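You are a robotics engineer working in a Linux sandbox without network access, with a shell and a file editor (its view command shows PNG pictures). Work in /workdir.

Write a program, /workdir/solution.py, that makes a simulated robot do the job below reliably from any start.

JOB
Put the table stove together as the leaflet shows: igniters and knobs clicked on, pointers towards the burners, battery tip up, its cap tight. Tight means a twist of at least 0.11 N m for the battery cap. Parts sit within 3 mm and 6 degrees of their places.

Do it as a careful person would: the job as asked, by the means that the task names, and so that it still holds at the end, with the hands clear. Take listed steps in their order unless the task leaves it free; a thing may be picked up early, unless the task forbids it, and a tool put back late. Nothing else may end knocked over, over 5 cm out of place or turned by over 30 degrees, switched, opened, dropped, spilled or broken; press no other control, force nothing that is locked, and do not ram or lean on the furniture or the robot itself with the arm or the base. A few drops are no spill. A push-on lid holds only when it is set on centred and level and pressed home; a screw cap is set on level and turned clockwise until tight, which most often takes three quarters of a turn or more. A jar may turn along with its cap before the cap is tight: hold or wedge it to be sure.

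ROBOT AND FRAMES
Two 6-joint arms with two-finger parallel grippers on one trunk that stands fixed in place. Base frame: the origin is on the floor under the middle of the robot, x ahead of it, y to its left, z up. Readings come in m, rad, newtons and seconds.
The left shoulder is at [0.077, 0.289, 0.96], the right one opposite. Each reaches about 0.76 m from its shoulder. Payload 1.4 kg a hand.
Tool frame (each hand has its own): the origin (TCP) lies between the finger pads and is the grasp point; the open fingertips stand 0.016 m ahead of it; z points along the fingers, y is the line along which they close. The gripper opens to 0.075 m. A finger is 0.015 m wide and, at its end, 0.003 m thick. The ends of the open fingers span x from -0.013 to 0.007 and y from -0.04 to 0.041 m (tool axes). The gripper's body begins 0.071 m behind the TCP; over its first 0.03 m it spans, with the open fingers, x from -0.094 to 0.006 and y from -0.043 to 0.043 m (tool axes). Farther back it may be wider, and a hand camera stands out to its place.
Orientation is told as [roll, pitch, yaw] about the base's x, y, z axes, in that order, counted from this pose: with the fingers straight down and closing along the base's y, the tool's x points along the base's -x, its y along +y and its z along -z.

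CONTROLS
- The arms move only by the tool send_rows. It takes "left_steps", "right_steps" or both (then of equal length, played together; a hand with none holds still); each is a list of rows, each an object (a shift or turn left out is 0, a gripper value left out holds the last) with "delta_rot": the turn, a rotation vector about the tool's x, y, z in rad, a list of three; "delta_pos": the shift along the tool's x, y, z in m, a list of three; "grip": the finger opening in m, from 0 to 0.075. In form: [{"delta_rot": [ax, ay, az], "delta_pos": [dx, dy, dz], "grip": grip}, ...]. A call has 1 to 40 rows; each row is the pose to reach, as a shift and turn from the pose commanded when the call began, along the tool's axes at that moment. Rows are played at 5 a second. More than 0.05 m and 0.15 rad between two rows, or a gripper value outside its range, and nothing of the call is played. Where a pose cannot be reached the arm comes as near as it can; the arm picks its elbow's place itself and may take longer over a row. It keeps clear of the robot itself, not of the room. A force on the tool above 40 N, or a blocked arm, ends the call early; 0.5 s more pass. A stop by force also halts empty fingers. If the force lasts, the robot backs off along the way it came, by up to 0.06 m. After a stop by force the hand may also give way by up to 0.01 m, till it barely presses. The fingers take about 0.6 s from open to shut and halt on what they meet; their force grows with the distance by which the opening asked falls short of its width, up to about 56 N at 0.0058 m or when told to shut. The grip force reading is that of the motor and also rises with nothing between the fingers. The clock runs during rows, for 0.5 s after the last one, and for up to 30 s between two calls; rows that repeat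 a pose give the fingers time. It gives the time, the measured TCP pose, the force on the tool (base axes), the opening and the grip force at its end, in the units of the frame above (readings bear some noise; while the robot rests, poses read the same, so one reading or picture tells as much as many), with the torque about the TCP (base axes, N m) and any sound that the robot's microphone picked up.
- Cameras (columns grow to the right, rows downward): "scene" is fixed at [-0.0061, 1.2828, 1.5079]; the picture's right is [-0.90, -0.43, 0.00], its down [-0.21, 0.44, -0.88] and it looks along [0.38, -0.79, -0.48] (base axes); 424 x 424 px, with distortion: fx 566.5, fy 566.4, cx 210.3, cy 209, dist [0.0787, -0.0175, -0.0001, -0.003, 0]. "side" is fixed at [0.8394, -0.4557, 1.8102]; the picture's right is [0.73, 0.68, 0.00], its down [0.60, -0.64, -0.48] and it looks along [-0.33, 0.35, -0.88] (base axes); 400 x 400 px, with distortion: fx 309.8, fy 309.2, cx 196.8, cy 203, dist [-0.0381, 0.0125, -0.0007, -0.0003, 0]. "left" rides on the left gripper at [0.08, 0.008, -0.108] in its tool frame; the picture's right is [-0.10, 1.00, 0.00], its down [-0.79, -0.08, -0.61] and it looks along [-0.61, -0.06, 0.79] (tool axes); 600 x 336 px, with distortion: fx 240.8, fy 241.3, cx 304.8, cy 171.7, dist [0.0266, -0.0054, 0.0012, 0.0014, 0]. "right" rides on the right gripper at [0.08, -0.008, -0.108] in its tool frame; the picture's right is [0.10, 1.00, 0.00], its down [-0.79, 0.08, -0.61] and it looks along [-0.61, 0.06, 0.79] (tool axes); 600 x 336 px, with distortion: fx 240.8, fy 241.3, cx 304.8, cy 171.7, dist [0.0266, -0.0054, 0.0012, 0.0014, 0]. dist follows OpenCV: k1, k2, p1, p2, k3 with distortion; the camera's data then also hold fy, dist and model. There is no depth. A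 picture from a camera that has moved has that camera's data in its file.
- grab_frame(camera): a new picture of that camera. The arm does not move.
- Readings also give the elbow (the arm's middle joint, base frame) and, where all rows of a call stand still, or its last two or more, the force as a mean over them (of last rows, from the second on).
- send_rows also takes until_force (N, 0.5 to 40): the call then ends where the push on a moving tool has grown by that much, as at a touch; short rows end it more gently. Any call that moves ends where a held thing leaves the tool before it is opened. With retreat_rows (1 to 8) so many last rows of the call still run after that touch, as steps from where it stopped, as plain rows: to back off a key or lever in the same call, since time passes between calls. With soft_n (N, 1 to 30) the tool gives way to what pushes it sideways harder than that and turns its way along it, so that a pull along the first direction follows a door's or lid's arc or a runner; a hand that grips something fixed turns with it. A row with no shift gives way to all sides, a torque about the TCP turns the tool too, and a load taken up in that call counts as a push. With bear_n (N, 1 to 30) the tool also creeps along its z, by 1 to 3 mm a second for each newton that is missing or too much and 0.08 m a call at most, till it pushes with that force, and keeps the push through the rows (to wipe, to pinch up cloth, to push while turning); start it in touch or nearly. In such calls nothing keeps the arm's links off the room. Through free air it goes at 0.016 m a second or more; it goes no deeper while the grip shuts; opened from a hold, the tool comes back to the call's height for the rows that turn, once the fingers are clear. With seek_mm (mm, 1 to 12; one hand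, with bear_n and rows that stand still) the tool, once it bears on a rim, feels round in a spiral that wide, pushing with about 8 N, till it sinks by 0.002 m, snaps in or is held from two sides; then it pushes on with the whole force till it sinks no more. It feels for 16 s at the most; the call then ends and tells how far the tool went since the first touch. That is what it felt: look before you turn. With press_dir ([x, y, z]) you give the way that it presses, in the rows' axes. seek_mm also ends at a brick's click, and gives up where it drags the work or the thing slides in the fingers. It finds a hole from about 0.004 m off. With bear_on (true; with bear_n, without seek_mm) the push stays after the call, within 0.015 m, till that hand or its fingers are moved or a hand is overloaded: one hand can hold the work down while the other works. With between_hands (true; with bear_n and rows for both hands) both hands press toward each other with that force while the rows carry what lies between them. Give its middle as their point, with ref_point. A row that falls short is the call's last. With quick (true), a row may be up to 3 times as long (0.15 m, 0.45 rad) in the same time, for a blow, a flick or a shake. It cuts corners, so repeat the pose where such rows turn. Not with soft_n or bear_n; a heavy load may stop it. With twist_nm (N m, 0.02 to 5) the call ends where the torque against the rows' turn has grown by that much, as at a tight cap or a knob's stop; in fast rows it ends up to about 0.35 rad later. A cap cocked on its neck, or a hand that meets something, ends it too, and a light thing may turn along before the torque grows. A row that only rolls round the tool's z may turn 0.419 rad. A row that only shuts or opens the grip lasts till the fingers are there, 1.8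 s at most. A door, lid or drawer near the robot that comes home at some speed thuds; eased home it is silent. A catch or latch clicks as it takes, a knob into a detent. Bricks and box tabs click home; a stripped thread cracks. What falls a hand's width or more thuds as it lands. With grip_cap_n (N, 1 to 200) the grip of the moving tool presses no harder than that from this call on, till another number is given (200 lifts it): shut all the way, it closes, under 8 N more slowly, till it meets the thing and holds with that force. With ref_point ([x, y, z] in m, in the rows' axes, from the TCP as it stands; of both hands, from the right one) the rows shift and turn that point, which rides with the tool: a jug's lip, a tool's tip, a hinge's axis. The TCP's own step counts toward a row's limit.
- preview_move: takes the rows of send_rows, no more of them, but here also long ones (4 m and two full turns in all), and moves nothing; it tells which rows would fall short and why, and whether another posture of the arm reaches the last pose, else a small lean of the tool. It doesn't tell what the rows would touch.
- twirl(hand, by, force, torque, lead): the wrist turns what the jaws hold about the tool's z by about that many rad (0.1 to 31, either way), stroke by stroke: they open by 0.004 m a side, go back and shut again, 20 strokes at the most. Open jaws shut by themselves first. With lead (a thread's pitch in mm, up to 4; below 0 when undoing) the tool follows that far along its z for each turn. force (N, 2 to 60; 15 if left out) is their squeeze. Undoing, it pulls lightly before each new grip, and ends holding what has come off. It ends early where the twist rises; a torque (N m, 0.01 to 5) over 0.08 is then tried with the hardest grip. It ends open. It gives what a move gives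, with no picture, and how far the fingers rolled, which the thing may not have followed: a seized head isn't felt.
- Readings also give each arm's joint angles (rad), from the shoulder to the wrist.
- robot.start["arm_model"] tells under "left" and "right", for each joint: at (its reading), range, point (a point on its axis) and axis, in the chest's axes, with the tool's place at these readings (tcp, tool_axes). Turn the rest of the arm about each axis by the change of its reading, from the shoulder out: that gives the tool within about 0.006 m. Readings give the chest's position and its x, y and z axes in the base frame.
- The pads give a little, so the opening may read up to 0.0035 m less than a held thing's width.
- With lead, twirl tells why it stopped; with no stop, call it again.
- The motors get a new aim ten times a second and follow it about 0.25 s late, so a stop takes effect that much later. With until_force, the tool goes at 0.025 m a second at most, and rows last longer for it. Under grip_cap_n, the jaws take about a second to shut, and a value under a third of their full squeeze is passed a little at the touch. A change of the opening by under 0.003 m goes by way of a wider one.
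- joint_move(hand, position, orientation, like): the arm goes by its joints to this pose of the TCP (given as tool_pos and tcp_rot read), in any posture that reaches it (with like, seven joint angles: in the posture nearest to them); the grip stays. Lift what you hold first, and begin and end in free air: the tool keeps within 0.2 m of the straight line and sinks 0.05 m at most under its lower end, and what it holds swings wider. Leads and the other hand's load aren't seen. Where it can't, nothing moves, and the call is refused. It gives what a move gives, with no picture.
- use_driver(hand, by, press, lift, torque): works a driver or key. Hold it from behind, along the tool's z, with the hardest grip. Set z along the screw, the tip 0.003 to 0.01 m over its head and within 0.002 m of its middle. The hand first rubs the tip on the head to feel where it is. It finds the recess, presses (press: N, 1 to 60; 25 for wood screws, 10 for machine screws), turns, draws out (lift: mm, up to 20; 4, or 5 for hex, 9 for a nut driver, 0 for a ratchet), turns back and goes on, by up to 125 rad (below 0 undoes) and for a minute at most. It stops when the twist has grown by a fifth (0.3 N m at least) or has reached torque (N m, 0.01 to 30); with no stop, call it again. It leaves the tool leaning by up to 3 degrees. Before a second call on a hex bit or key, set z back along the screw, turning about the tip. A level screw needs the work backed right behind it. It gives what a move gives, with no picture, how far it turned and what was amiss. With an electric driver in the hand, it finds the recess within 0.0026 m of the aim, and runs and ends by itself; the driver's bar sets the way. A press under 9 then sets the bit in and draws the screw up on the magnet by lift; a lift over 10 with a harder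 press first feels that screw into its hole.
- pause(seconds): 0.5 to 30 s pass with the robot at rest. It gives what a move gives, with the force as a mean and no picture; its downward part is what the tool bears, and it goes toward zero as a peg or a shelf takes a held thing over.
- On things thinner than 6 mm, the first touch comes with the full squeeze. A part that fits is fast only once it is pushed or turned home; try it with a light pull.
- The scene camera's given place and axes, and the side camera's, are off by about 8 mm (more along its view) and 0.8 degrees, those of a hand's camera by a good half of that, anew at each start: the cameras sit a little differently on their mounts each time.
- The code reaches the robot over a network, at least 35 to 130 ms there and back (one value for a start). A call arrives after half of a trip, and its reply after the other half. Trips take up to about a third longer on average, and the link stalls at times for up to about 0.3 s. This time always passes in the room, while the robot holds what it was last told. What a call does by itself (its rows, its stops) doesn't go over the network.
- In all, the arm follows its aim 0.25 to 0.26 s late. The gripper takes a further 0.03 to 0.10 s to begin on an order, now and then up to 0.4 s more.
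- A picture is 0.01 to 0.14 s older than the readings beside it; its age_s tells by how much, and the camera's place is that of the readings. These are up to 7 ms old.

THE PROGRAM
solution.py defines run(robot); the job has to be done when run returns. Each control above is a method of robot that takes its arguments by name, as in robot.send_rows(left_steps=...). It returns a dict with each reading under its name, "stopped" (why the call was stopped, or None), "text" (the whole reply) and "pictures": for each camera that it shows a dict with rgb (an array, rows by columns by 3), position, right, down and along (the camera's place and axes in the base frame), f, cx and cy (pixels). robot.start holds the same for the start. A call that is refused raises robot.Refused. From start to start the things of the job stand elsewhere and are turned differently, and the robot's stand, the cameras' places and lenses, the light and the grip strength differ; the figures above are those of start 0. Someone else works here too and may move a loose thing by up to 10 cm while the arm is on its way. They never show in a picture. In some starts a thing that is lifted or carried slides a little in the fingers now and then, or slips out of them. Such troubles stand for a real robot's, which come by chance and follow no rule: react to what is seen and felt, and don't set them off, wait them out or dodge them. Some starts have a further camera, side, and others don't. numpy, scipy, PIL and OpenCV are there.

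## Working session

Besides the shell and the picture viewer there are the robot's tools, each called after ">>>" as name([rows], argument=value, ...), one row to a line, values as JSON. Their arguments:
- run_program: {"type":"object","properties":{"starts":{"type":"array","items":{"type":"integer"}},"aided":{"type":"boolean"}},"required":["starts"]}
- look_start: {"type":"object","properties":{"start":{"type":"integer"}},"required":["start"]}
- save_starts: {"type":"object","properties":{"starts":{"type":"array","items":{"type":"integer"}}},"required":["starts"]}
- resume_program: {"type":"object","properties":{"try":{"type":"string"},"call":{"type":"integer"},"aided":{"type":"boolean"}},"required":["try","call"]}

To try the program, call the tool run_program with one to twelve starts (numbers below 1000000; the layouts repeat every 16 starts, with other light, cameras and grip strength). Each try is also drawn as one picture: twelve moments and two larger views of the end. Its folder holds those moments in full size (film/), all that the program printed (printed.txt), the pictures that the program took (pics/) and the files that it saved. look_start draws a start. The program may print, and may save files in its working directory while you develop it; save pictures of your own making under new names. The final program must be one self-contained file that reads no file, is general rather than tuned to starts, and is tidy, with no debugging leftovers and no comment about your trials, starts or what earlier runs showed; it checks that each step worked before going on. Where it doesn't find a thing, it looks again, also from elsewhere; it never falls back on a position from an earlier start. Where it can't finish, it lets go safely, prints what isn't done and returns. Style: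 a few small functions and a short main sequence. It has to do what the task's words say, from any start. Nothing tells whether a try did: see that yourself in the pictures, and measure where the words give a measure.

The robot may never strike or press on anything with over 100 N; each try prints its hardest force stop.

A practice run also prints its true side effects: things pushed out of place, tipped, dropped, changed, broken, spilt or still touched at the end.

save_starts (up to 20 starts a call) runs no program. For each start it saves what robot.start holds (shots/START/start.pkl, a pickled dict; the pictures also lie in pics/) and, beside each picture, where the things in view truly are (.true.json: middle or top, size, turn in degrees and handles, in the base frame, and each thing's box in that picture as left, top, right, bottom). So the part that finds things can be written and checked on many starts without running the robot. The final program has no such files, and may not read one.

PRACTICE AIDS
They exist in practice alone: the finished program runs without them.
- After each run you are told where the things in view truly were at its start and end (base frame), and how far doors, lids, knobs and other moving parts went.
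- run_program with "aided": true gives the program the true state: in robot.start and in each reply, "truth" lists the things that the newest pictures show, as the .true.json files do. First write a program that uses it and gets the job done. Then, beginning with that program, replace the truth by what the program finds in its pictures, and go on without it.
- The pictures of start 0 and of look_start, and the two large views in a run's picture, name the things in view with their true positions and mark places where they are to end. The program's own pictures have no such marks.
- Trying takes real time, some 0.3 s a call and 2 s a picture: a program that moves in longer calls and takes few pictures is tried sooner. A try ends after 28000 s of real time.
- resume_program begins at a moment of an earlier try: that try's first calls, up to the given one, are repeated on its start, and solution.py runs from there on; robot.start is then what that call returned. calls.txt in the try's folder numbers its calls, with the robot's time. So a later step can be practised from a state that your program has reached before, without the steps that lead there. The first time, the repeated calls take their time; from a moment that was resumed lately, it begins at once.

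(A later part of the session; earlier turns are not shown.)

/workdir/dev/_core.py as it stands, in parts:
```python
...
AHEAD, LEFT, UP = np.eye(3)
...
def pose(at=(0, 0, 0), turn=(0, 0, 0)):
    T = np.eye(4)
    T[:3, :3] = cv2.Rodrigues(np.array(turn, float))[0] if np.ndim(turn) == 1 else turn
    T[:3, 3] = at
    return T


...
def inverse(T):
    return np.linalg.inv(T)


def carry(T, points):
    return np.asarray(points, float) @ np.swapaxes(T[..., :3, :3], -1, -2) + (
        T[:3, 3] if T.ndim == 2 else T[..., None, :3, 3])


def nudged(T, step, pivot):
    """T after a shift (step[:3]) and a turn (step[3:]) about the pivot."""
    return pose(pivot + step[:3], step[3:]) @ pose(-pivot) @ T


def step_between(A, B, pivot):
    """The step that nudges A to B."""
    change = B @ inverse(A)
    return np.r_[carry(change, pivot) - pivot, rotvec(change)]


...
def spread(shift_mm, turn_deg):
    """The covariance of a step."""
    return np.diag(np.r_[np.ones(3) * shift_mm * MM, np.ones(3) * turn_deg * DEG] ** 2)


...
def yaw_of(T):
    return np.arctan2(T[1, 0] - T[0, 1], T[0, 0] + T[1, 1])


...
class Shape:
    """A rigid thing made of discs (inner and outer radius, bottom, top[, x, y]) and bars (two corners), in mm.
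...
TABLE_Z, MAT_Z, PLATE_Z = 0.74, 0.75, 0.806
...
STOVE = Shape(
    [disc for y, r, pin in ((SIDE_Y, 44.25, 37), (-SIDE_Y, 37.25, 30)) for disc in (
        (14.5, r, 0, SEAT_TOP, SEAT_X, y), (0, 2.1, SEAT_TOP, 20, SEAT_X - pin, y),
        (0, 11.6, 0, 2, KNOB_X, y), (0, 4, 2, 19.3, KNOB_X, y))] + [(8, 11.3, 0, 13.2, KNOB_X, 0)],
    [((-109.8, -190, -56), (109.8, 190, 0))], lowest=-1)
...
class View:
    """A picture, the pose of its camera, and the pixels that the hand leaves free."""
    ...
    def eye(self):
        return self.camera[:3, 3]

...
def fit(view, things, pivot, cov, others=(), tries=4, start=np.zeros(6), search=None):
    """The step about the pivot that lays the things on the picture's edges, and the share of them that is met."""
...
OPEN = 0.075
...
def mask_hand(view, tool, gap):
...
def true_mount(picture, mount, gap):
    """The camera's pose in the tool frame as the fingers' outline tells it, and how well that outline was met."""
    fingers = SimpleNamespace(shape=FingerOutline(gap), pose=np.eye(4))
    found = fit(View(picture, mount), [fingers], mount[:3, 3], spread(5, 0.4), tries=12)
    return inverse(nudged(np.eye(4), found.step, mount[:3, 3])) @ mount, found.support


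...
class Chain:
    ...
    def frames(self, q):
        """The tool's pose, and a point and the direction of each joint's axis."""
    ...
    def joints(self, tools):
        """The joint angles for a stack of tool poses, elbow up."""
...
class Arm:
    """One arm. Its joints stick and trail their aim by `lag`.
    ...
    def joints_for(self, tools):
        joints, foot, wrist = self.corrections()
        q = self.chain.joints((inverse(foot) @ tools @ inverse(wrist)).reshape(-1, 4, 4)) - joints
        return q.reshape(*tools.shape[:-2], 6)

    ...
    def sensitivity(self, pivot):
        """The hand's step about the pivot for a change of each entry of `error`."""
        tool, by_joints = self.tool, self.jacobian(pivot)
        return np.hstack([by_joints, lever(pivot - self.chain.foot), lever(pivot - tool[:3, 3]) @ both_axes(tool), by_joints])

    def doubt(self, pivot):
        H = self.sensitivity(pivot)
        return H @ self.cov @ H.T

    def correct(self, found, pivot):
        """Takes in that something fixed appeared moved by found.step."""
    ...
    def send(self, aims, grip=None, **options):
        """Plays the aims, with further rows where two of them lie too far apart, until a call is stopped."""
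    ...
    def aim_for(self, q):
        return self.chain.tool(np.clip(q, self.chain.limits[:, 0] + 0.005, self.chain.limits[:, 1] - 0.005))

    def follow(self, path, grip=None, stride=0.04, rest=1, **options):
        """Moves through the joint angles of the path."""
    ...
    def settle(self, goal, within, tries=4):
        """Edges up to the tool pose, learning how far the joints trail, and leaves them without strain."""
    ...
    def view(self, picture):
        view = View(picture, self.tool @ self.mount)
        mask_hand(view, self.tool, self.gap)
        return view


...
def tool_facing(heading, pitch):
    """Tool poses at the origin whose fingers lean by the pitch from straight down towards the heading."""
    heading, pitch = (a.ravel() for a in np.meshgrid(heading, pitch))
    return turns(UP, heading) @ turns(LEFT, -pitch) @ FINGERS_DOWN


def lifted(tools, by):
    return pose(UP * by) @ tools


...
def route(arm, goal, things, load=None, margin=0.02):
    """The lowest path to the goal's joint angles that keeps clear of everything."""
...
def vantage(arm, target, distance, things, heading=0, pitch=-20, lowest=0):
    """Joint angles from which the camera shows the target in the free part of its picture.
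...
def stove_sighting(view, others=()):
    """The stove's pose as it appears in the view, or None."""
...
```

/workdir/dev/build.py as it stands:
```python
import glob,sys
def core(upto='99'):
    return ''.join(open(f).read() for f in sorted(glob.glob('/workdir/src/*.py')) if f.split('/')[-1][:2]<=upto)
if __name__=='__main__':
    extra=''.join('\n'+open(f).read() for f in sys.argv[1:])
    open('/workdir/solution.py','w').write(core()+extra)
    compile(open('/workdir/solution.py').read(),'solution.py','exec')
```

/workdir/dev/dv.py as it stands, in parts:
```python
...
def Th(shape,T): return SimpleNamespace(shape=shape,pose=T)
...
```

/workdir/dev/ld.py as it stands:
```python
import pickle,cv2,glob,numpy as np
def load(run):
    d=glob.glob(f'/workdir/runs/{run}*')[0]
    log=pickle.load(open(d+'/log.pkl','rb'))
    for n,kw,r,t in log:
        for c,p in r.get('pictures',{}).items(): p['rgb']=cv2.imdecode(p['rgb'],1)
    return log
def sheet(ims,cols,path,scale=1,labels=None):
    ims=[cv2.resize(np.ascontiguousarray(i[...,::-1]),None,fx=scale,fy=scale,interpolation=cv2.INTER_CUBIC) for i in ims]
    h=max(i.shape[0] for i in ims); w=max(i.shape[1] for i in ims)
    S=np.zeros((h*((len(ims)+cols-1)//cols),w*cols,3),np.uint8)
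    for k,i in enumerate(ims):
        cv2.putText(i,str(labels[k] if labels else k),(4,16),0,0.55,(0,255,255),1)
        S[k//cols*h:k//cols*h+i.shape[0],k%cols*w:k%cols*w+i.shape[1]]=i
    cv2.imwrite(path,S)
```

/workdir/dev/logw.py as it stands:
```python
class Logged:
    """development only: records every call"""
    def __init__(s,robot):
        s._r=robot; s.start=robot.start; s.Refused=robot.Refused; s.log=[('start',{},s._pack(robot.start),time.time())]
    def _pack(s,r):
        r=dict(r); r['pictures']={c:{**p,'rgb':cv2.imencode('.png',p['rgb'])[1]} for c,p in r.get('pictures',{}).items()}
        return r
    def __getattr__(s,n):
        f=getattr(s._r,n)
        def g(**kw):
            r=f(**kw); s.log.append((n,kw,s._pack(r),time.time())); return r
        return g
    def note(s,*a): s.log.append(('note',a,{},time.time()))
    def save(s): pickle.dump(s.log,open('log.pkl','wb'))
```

View /workdir/v/a.png

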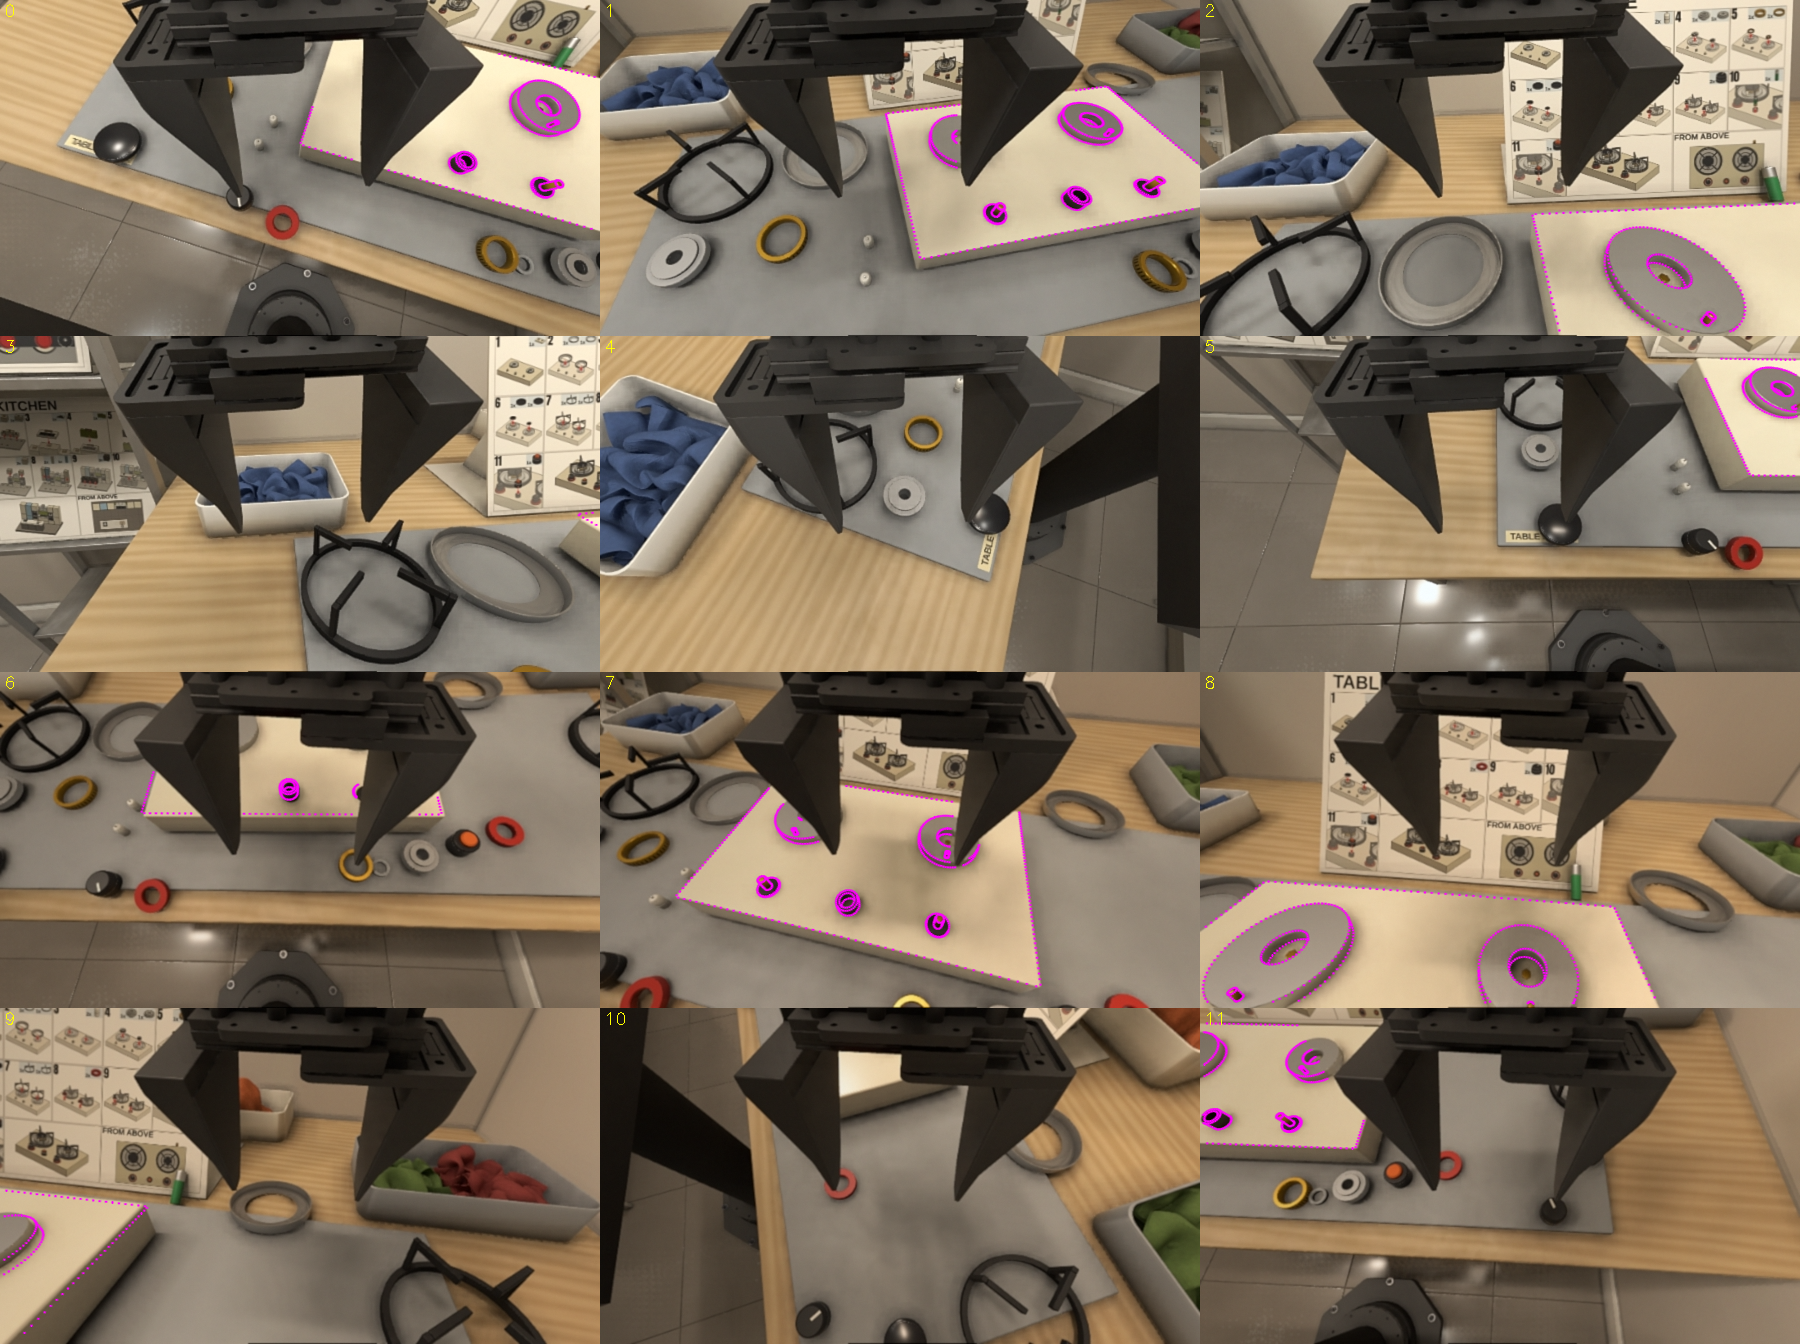

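```bash
cd /workdir; cat > dev/cal2.py <<'E'
from dv import *
def collect(run):
    log=load(run); st=log[0][2]; rb=SimpleNamespace(start=st); arms={s:Arm(rb,s) for s in ('left','right')}; D={s:[] for s in arms}
    for i,(n,kw,r,t) in enumerate(log):
        if n=='send_rows':
            for s,a in arms.items():
                if s+'_steps' in kw: row=kw[s+'_steps'][-1]; a.aim=a.aim@pose(row['delta_pos'],row['delta_rot'])
        if n=='note' and kw[0]=='mount': arms[kw[1]].mount=kw[2]
        if n=='note' and kw[0]=='view':
            _,tag,side,cam,tool,gap,info,stove,q,err=kw[:10]; a=arms[side]
            if info is None or info[1]<400: continue
            v=View(log[i-1][2]['pictures'][side],cam); mask_hand(v,tool,gap); piv=tool[:3,3]
            f=fit(v,[Th(STOVE,stove)],piv,spread(20,4),search=spread(1.5,0.5),tries=4)
            if f.support>0.55: D[side].append(dict(q=q,T=inverse(nudged(np.eye(4),f.step,piv))@tool,cov=f.cov,e=a.chain.joints(a.aim[None])[0]-q,err=err))
    for a in arms.values(): a.robot=None
    return [(arms[s],D[s]) for s in arms]
if __name__=='__main__':
    pickle.dump(sum([collect(f'006_start{s}') for s in range(16,27)],[]),open('dev/cal2.pkl','wb'))
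E
python dev/cal2.py; cat > dev/cal3.py <<'E'
from dv import *
from scipy.optimize import minimize
data=pickle.load(open(sys.argv[1] if len(sys.argv)>1 else 'dev/cal2.pkl','rb')); S=[]
def grav(a,q):
    T,P,A=a.chain.frames(q); com=[((P[1]+P[2])/2,1.0),((P[2]+P[3])/2,0.9),(P[4],0.4),(P[5],0.35),(carry(T,[-0.03,0,-0.1]),0.7)]
    return np.array([sum(m*9.8*np.cross(c-P[j],-UP)@A[j] for c,m in com[max(j-1,0):]) for j in range(6)])
for a,D in data:
    a.error=D[-1]['err'].copy(); a.error[18:]=0; y=[];H=[];R=[];G=[];B=[];Q=[]
    for d in D:
        a.q=d['q']; piv=a.tool[:3,3]; h=a.sensitivity(piv); y.append(step_between(a.tool,d['T'],piv)+h@a.error); H.append(h); R.append(d['cov']); G.append(grav(a,a.q)); B.append(np.tanh(d['e']/0.008)); Q.append(a.q-[0,.5,1.3,1,1.57,0])
    S.append(SimpleNamespace(y=np.ravel(y),H=np.array(H),R=block_diag(*R),G=np.array(G),B=np.array(B),Q=np.array(Q)))
print(len(S),np.mean([len(s.G) for s in S]),'grav',np.vstack([s.G for s in S]).mean(0),np.vstack([s.G for s in S]).std(0))
names=['off','footxy','footz','foottilt','handp','handr','passA','passW','sagA','sagW','backA','backW','gain','Rscale','wave']
p0=np.array([30,15,6,7,1,7,2,4,2,10,2,3,5,1000,2.])*1e-3
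def nll(lp,on,mean=False):
    p=np.exp(lp)*on; tot=0; A=np.zeros((12,12)); b=np.zeros(12); aw=lambda i:np.r_[[p[i]]*3,[p[i+1]]*3]
    for s in S:
        J=s.H[:,:,:6]; F=lambda X:(J*X[:,None]).reshape(-1,6)
        U=np.hstack([s.H[:,:,:18].reshape(-1,18)*np.r_[[p[0]]*6,p[1],p[1],p[2],p[3],p[3],0.05,[p[4]]*3,[p[5]]*3],F(s.G)*aw(8),F(s.B)*aw(10),F(s.Q)*p[12],F(np.sin(2*s.Q))*p[14],F(np.cos(2*s.Q))*p[14]])
        K=U@U.T+s.R*p[13]**2+block_diag(*[(j*aw(6)**2)@j.T for j in J])+1e-9*np.eye(len(U)); Ki=np.linalg.inv(K); M=np.hstack([F(s.G),F(s.B)])
        tot+=0.5*s.y@Ki@s.y+0.5*np.linalg.slogdet(K)[1]; A+=M.T@Ki@M; b+=M.T@Ki@s.y
    A+=np.eye(12)*1e3; m=np.linalg.solve(A,b)
    if mean: return m*1e3,np.sqrt(np.diag(np.linalg.inv(A)))*1e3
    return tot-0.5*b@m*on[8]
for off in ([8,9,10,11,12,14],[]):
    on=np.ones(len(p0)); on[off]=0; r=minimize(nll,np.log(p0),args=(on,),method='L-BFGS-B',options=dict(maxiter=25,eps=1e-3))
    print(round(r.fun),{n:round(float(x),1) for n,x in zip(names,np.exp(r.x)*on*1e3)})
print(*nll(r.x,on,True),sep='\n')
E
time python dev/cal3.py
```

```text
22 8.909090909090908 grav [ 0.    9.8   4.94  0.31  0.02 -0.  ] [0.   1.48 0.33 0.35 0.11 0.  ]
-5745 {'off': 28.1, 'footxy': 16.8, 'footz': 0.0, 'foottilt': 8.3, 'handp': 2.3, 'handr': 6.8, 'passA': 2.1, 'passW': 2.5, 'sagA': 0.0, 'sagW': 0.0, 'backA': 0.0, 'backW': 0.0, 'gain': 0.0, 'Rscale': 3751.8, 'wave': 0.0}
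-6072 {'off': 28.9, 'footxy': 17.1, 'footz': 0.1, 'foottilt': 8.4, 'handp': 1.4, 'handr': 7.0, 'passA': 0.9, 'passW': 1.4, 'sagA': 0.0, 'sagW': 0.1, 'backA': 0.0, 'backW': 0.1, 'gain': 1.1, 'Rscale': 3312.3, 'wave': 0.8}
[ 0.    1.45 -0.53 10.83 12.22 -4.69 -4.07 -1.85 -0.67 -0.57 -2.44 -2.38]
[31.62  0.14  0.75  1.03  2.85 30.3   0.21  0.17  0.23  0.24  0.25  0.22]
real	0m7.160s
user	0m7.088s
sys	0m0.040s
```

```bash
cd /workdir
cat > dev/run_exp1.py <<'E'
import pickle,os,time
def run(robot):
    robot=Logged(robot)
    try: exp(robot,int(os.getcwd().split('start')[-1]))
    finally: robot.save()
def exp(robot,n):
    arms=[Arm(robot,s) for s in ('left','right')]; stove=None; things=[SimpleNamespace(shape=Shape(bars=[((100,-900,700),(900,900,840))]),pose=np.eye(4))]
    def park(a):
        sg=1 if a.side=='left' else -1
        T=pose([0.24,sg*0.48,0.99])@tool_facing([sg*0.78],[0])[0]; a.follow(route(a,a.joints_for(T),things),OPEN)
    def look(a,tag):
        nonlocal stove
        pic=a.look(); view=a.view(pic); info=None
        if stove is None:
            T=stove_sighting(view); stove=SimpleNamespace(shape=STOVE,pose=pose([*T[:2,3],PLATE_Z],UP*yaw_of(T)))
            piv=stove.pose[:3,3]; f=fit(view,[stove],piv,a.doubt(piv),tries=0,start=step_between(stove.pose,T,piv)); a.correct(f,piv); info=(f.support,f.length,f.surprise)
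        else:
            piv=stove.pose[:3,3]; f=fit(view,[stove],piv,a.doubt(piv),tries=8); info=(f.support,f.length,f.surprise)
            if f.support>0.5 and f.length>500: a.correct(f,piv)
        robot.note('view',tag,a.side,a.tool@a.mount,a.tool,a.gap,info,stove.pose,a.q,a.error.copy(),a.aim)
    park(arms[1]); a=arms[0]
    a.mount,q=true_mount(robot.start['pictures'][a.side],a.mount,a.gap); robot.note('mount',a.side,a.mount,q)
    a.follow(route(a,vantage(a,np.array([0.48,0,PLATE_Z]),0.3,things,0,-15),things),OPEN); look(a,'find'); c=stove.pose[:3,3]
    for dy,d,h,p in ((0.06,0.22,70,-15),(0.06,0.22,-70,-5),(0.02,0.27,0,30),(0.03,0.22,0,5)):
        q=vantage(a,c+[-0.02,dy,0],d,things,h,p)
        if q is not None: a.follow(route(a,q,things)); look(a,'cal')
    rng=np.random.default_rng(n); home=a.tool; q0=a.q.copy(); band=np.array([10,26,22,18,17,18])*1e-3
    if n<60:
        for k in range(44):
            u=np.abs((k+np.array([0,3,6,9,12,15]))%22/11-1)*2-1
            a.send([a.aim_for(q0+u*(band+0.014))]*2); look(a,'ramp')
        for k in range(14):
            goal=pose(rng.uniform(-0.006,0.006,3))@home
            for j in range(3):
                a.settle(goal,0.0001,1); look(a,'settle'); robot.note('goal',goal,j,a.lag.copy())
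    else:
        head=np.arctan2(c[1]-0.3,c[0]-0.06)
        T=pose(c+[-0.03,0,0.04])@tool_facing([head],[0.2])[0]; a.follow([a.joints_for(T)],0.0); a.settle(T,0.001); look(a,'above')
        print(robot.preview_move(left_steps=[{'delta_pos':[0,0,0.01]}])['text'][:400])
        a.follow([a.joints_for(lifted(T,-0.023))],stride=0.01); look(a,'touch'); A=a.aim
        for k in (1,2,3,4,5,6,4,2,0):
            r=a.send([lifted(A,-0.008*k)]*3); look(a,'press'); robot.note('force',r.get('left_mean force',a.force))
        a.follow([a.joints_for(lifted(T,-0.018))]); look(a,'up')
        d=(a.reading[:3,:3].T@-UP).tolist()
        for kw in (dict(bear_n=8),dict(bear_n=15,seek_mm=4)):
            r=a.send([a.aim]*10,press_dir=d,**kw); print(r['stopped'],'|',r['text'][:r['text'].find('time:')][:700]); look(a,'bear')
            r=a.send([a.aim]*3); look(a,'after'); a.follow([a.joints_for(lifted(T,-0.018))]); look(a,'up')
        a.follow([a.joints_for(T)])
        T=pose(c+[-0.06,0.215,0.05])@tool_facing([0],[0])[0]; a.follow([a.joints_for(T)]); T=lifted(T,-0.06); a.follow([a.joints_for(T)]); look(a,'side'); A=a.aim
        for k in range(1,8):
            r=a.send([pose([0,-0.02*k,0])@A]*3); print(k,a.force,a.tool[:3,3].round(3),r['stopped'])
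            if r['stopped']: break
        a.send([A]*2); a.send([lifted(A,0.1)])
E
python dev/build.py dev/logw.py dev/run_exp1.py
```

```text
(no output)
```

>>> run_program(starts=[35,54,71])

```text
start 35: the program ran to its end; ended at 138 s after 183 calls; force stops 0; side effects: none; picture: runs/007_start35/film.png
truly, at the start (base frame, m): table stove body middle [0.472, 0.023, 0.788], turned -90.0 degrees; large spill ring middle [0.55, 0.313, 0.756], turned -90.0 degrees; large burner base middle [0.257, 0.195, 0.755], turned -155.0 degrees; large flame ring middle [0.419, 0.367, 0.756], turned -90.0 degrees; large burner cap middle [0.348, 0.534, 0.757], turned 49.0 degrees; large pan support middle [0.534, 0.468, 0.778], turned -90.0 degrees; knob collar middle [0.413, 0.261, 0.754], turned 158.0 degrees; small spill ring middle [0.553, -0.267, 0.756], turned -90.0 degrees; small burner base middle [0.4, -0.236, 0.761], turned 107.0 degrees; small flame ring middle [0.357, -0.34, 0.756], turned -93.0 degrees; small burner cap middle [0.397, -0.453, 0.757], turned 32.0 degrees; small pan support middle [0.557, -0.421, 0.778], turned -6.0 degrees; knob collar middle [0.32, -0.457, 0.754], turned -29.0 degrees; battery middle [0.295, -0.368, 0.775], turned 39.0 degrees; igniter middle [0.327, -0.156, 0.762], turned -172.0 degrees; control knob middle [0.315, 0.458, 0.761], turned 167.0 degrees
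truly, at the end (base frame, m): table stove body middle [0.472, 0.023, 0.788], turned -90.0 degrees; large spill ring middle [0.55, 0.313, 0.756], turned -90.0 degrees; large burner base middle [0.257, 0.195, 0.755], turned -155.0 degrees; large flame ring middle [0.419, 0.367, 0.756], turned -90.0 degrees; large burner cap middle [0.348, 0.534, 0.757], turned 49.0 degrees; large pan support middle [0.534, 0.468, 0.778], turned -90.0 degrees; knob collar middle [0.413, 0.261, 0.754], turned 158.0 degrees; small spill ring middle [0.553, -0.267, 0.756], turned -90.0 degrees; small burner base middle [0.4, -0.236, 0.761], turned 107.0 degrees; small flame ring middle [0.357, -0.34, 0.756], turned -93.0 degrees; small burner cap middle [0.397, -0.453, 0.757], turned 32.0 degrees; small pan support middle [0.557, -0.421, 0.778], turned -6.0 degrees; knob collar middle [0.32, -0.457, 0.754], turned -29.0 degrees; battery middle [0.295, -0.368, 0.775], turned 39.0 degrees; igniter middle [0.327, -0.156, 0.762], turned -172.0 degrees; control knob middle [0.315, 0.458, 0.761], turned 167.0 degrees

start 54: the program ran to its end; ended at 139 s after 183 calls; force stops 0; side effects: none; picture: runs/007_start54/film.png
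truly, at the start (base frame, m): table stove body middle [0.474, 0.03, 0.788], turned -90.0 degrees; large spill ring middle [0.553, 0.32, 0.756], turned -90.0 degrees; large burner base middle [0.278, 0.2, 0.761], turned 100.0 degrees; large flame ring middle [0.279, 0.48, 0.756], turned -155.0 degrees; large burner cap middle [0.309, 0.305, 0.757], turned 96.0 degrees; large pan support middle [0.532, 0.507, 0.778], turned -62.0 degrees; knob collar middle [0.37, 0.554, 0.753], turned -25.0 degrees; small spill ring middle [0.608, -0.273, 0.756], turned 96.0 degrees; small burner base middle [0.297, -0.33, 0.761], turned -165.0 degrees; small flame ring middle [0.388, -0.361, 0.756], turned 121.0 degrees; small burner cap middle [0.315, -0.149, 0.757], turned 8.0 degrees; small pan support middle [0.515, -0.514, 0.775], turned -47.0 degrees; knob collar middle [0.262, -0.243, 0.751], turned -47.0 degrees; battery middle [0.256, -0.087, 0.765], turned -172.0 degrees; igniter middle [0.26, 0.093, 0.752], turned -62.0 degrees; control knob middle [0.354, 0.405, 0.761], turned 87.0 degrees
truly, at the end (base frame, m): table stove body middle [0.474, 0.03, 0.788], turned -90.0 degrees; large spill ring middle [0.553, 0.32, 0.756], turned -90.0 degrees; large burner base middle [0.278, 0.2, 0.761], turned 100.0 degrees; large flame ring middle [0.279, 0.48, 0.756], turned -155.0 degrees; large burner cap middle [0.309, 0.305, 0.757], turned 96.0 degrees; large pan support middle [0.532, 0.507, 0.778], turned -62.0 degrees; knob collar middle [0.37, 0.554, 0.753], turned -25.0 degrees; small spill ring middle [0.608, -0.273, 0.756], turned 96.0 degrees; small burner base middle [0.297, -0.33, 0.761], turned -165.0 degrees; small flame ring middle [0.388, -0.361, 0.756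], turned 121.0 degrees; small burner cap middle [0.315, -0.149, 0.757], turned 8.0 degrees; small pan support middle [0.515, -0.514, 0.775], turned -47.0 degrees; knob collar middle [0.262, -0.243, 0.751], turned -47.0 degrees; battery middle [0.256, -0.087, 0.765], turned -172.0 degrees; igniter middle [0.26, 0.093, 0.752], turned -62.0 degrees; control knob middle [0.354, 0.405, 0.761], turned 87.0 degrees

start 71: the program ran to its end; ended at 80 s after 65 calls; force stops 1, the hardest at 40 N; side effects: none; picture: runs/007_start71/film.png
truly, at the start (base frame, m): table stove body middle [0.524, -0.07, 0.788], turned -90.0 degrees; large spill ring middle [0.603, 0.22, 0.756], turned -90.0 degrees; large burner base middle [0.444, 0.273, 0.761], turned -108.0 degrees; large flame ring middle [0.353, 0.378, 0.756], turned 82.0 degrees; large burner cap middle [0.346, 0.289, 0.757], turned 42.0 degrees; large pan support middle [0.541, 0.477, 0.775], turned 2.0 degrees; knob collar middle [0.345, 0.116, 0.754], turned -172.0 degrees; small spill ring middle [0.631, -0.378, 0.756], turned -146.0 degrees; small burner base middle [0.33, -0.323, 0.761], turned 86.0 degrees; small flame ring middle [0.417, -0.492, 0.756], turned 26.0 degrees; small burner cap middle [0.428, -0.602, 0.752], turned 171.0 degrees; small pan support middle [0.554, -0.56, 0.778], turned -111.0 degrees; knob collar middle [0.401, -0.424, 0.754], turned 104.0 degrees; battery middle [0.353, -0.097, 0.775], turned 124.0 degrees; igniter middle [0.346, -0.056, 0.762], turned 81.0 degrees; control knob middle [0.404, 0.184, 0.761], turned -114.0 degrees
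truly, at the end (base frame, m): table stove body middle [0.524, -0.07, 0.788], turned -90.0 degrees; large spill ring middle [0.603, 0.22, 0.756], turned -90.0 degrees; large burner base middle [0.444, 0.273, 0.761], turned -108.0 degrees; large flame ring middle [0.353, 0.378, 0.756], turned 82.0 degrees; large burner cap middle [0.346, 0.289, 0.757], turned 42.0 degrees; large pan support middle [0.541, 0.477, 0.775], turned 2.0 degrees; knob collar middle [0.345, 0.116, 0.754], turned -172.0 degrees; small spill ring middle [0.631, -0.378, 0.756], turned -146.0 degrees; small burner base middle [0.33, -0.323, 0.761], turned 86.0 degrees; small flame ring middle [0.417, -0.492, 0.756], turned 26.0 degrees; small burner cap middle [0.428, -0.602, 0.752], turned 171.0 degrees; small pan support middle [0.554, -0.56, 0.778], turned -111.0 degrees; knob collar middle [0.401, -0.424, 0.754], turned 104.0 degrees; battery middle [0.353, -0.097, 0.775], turned 124.0 degrees; igniter middle [0.346, -0.056, 0.762], turned 81.0 degrees; control knob middle [0.404, 0.184, 0.761], turned -114.0 degrees
every row is in reach
None | 
None | 
1 [-9.1  3.5 11.3] [0.427 0.004 0.823] None
2 [-7.3  6.  12.1] [0.424 0.002 0.823] None
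3 [-6.4  7.5 12.3] [ 0.422 -0.002  0.823] None
4 [-4.4  9.7 11.9] [ 0.421 -0.004  0.823] None
5 [ 2.6  6.2 12.9] [ 0.417 -0.012  0.823] None
6 [ 1.3  7.6 13.6] [ 0.408 -0.022  0.823] None
7 [ 1.9  7.7 12.7] [ 0.408 -0.023  0.822] None
```

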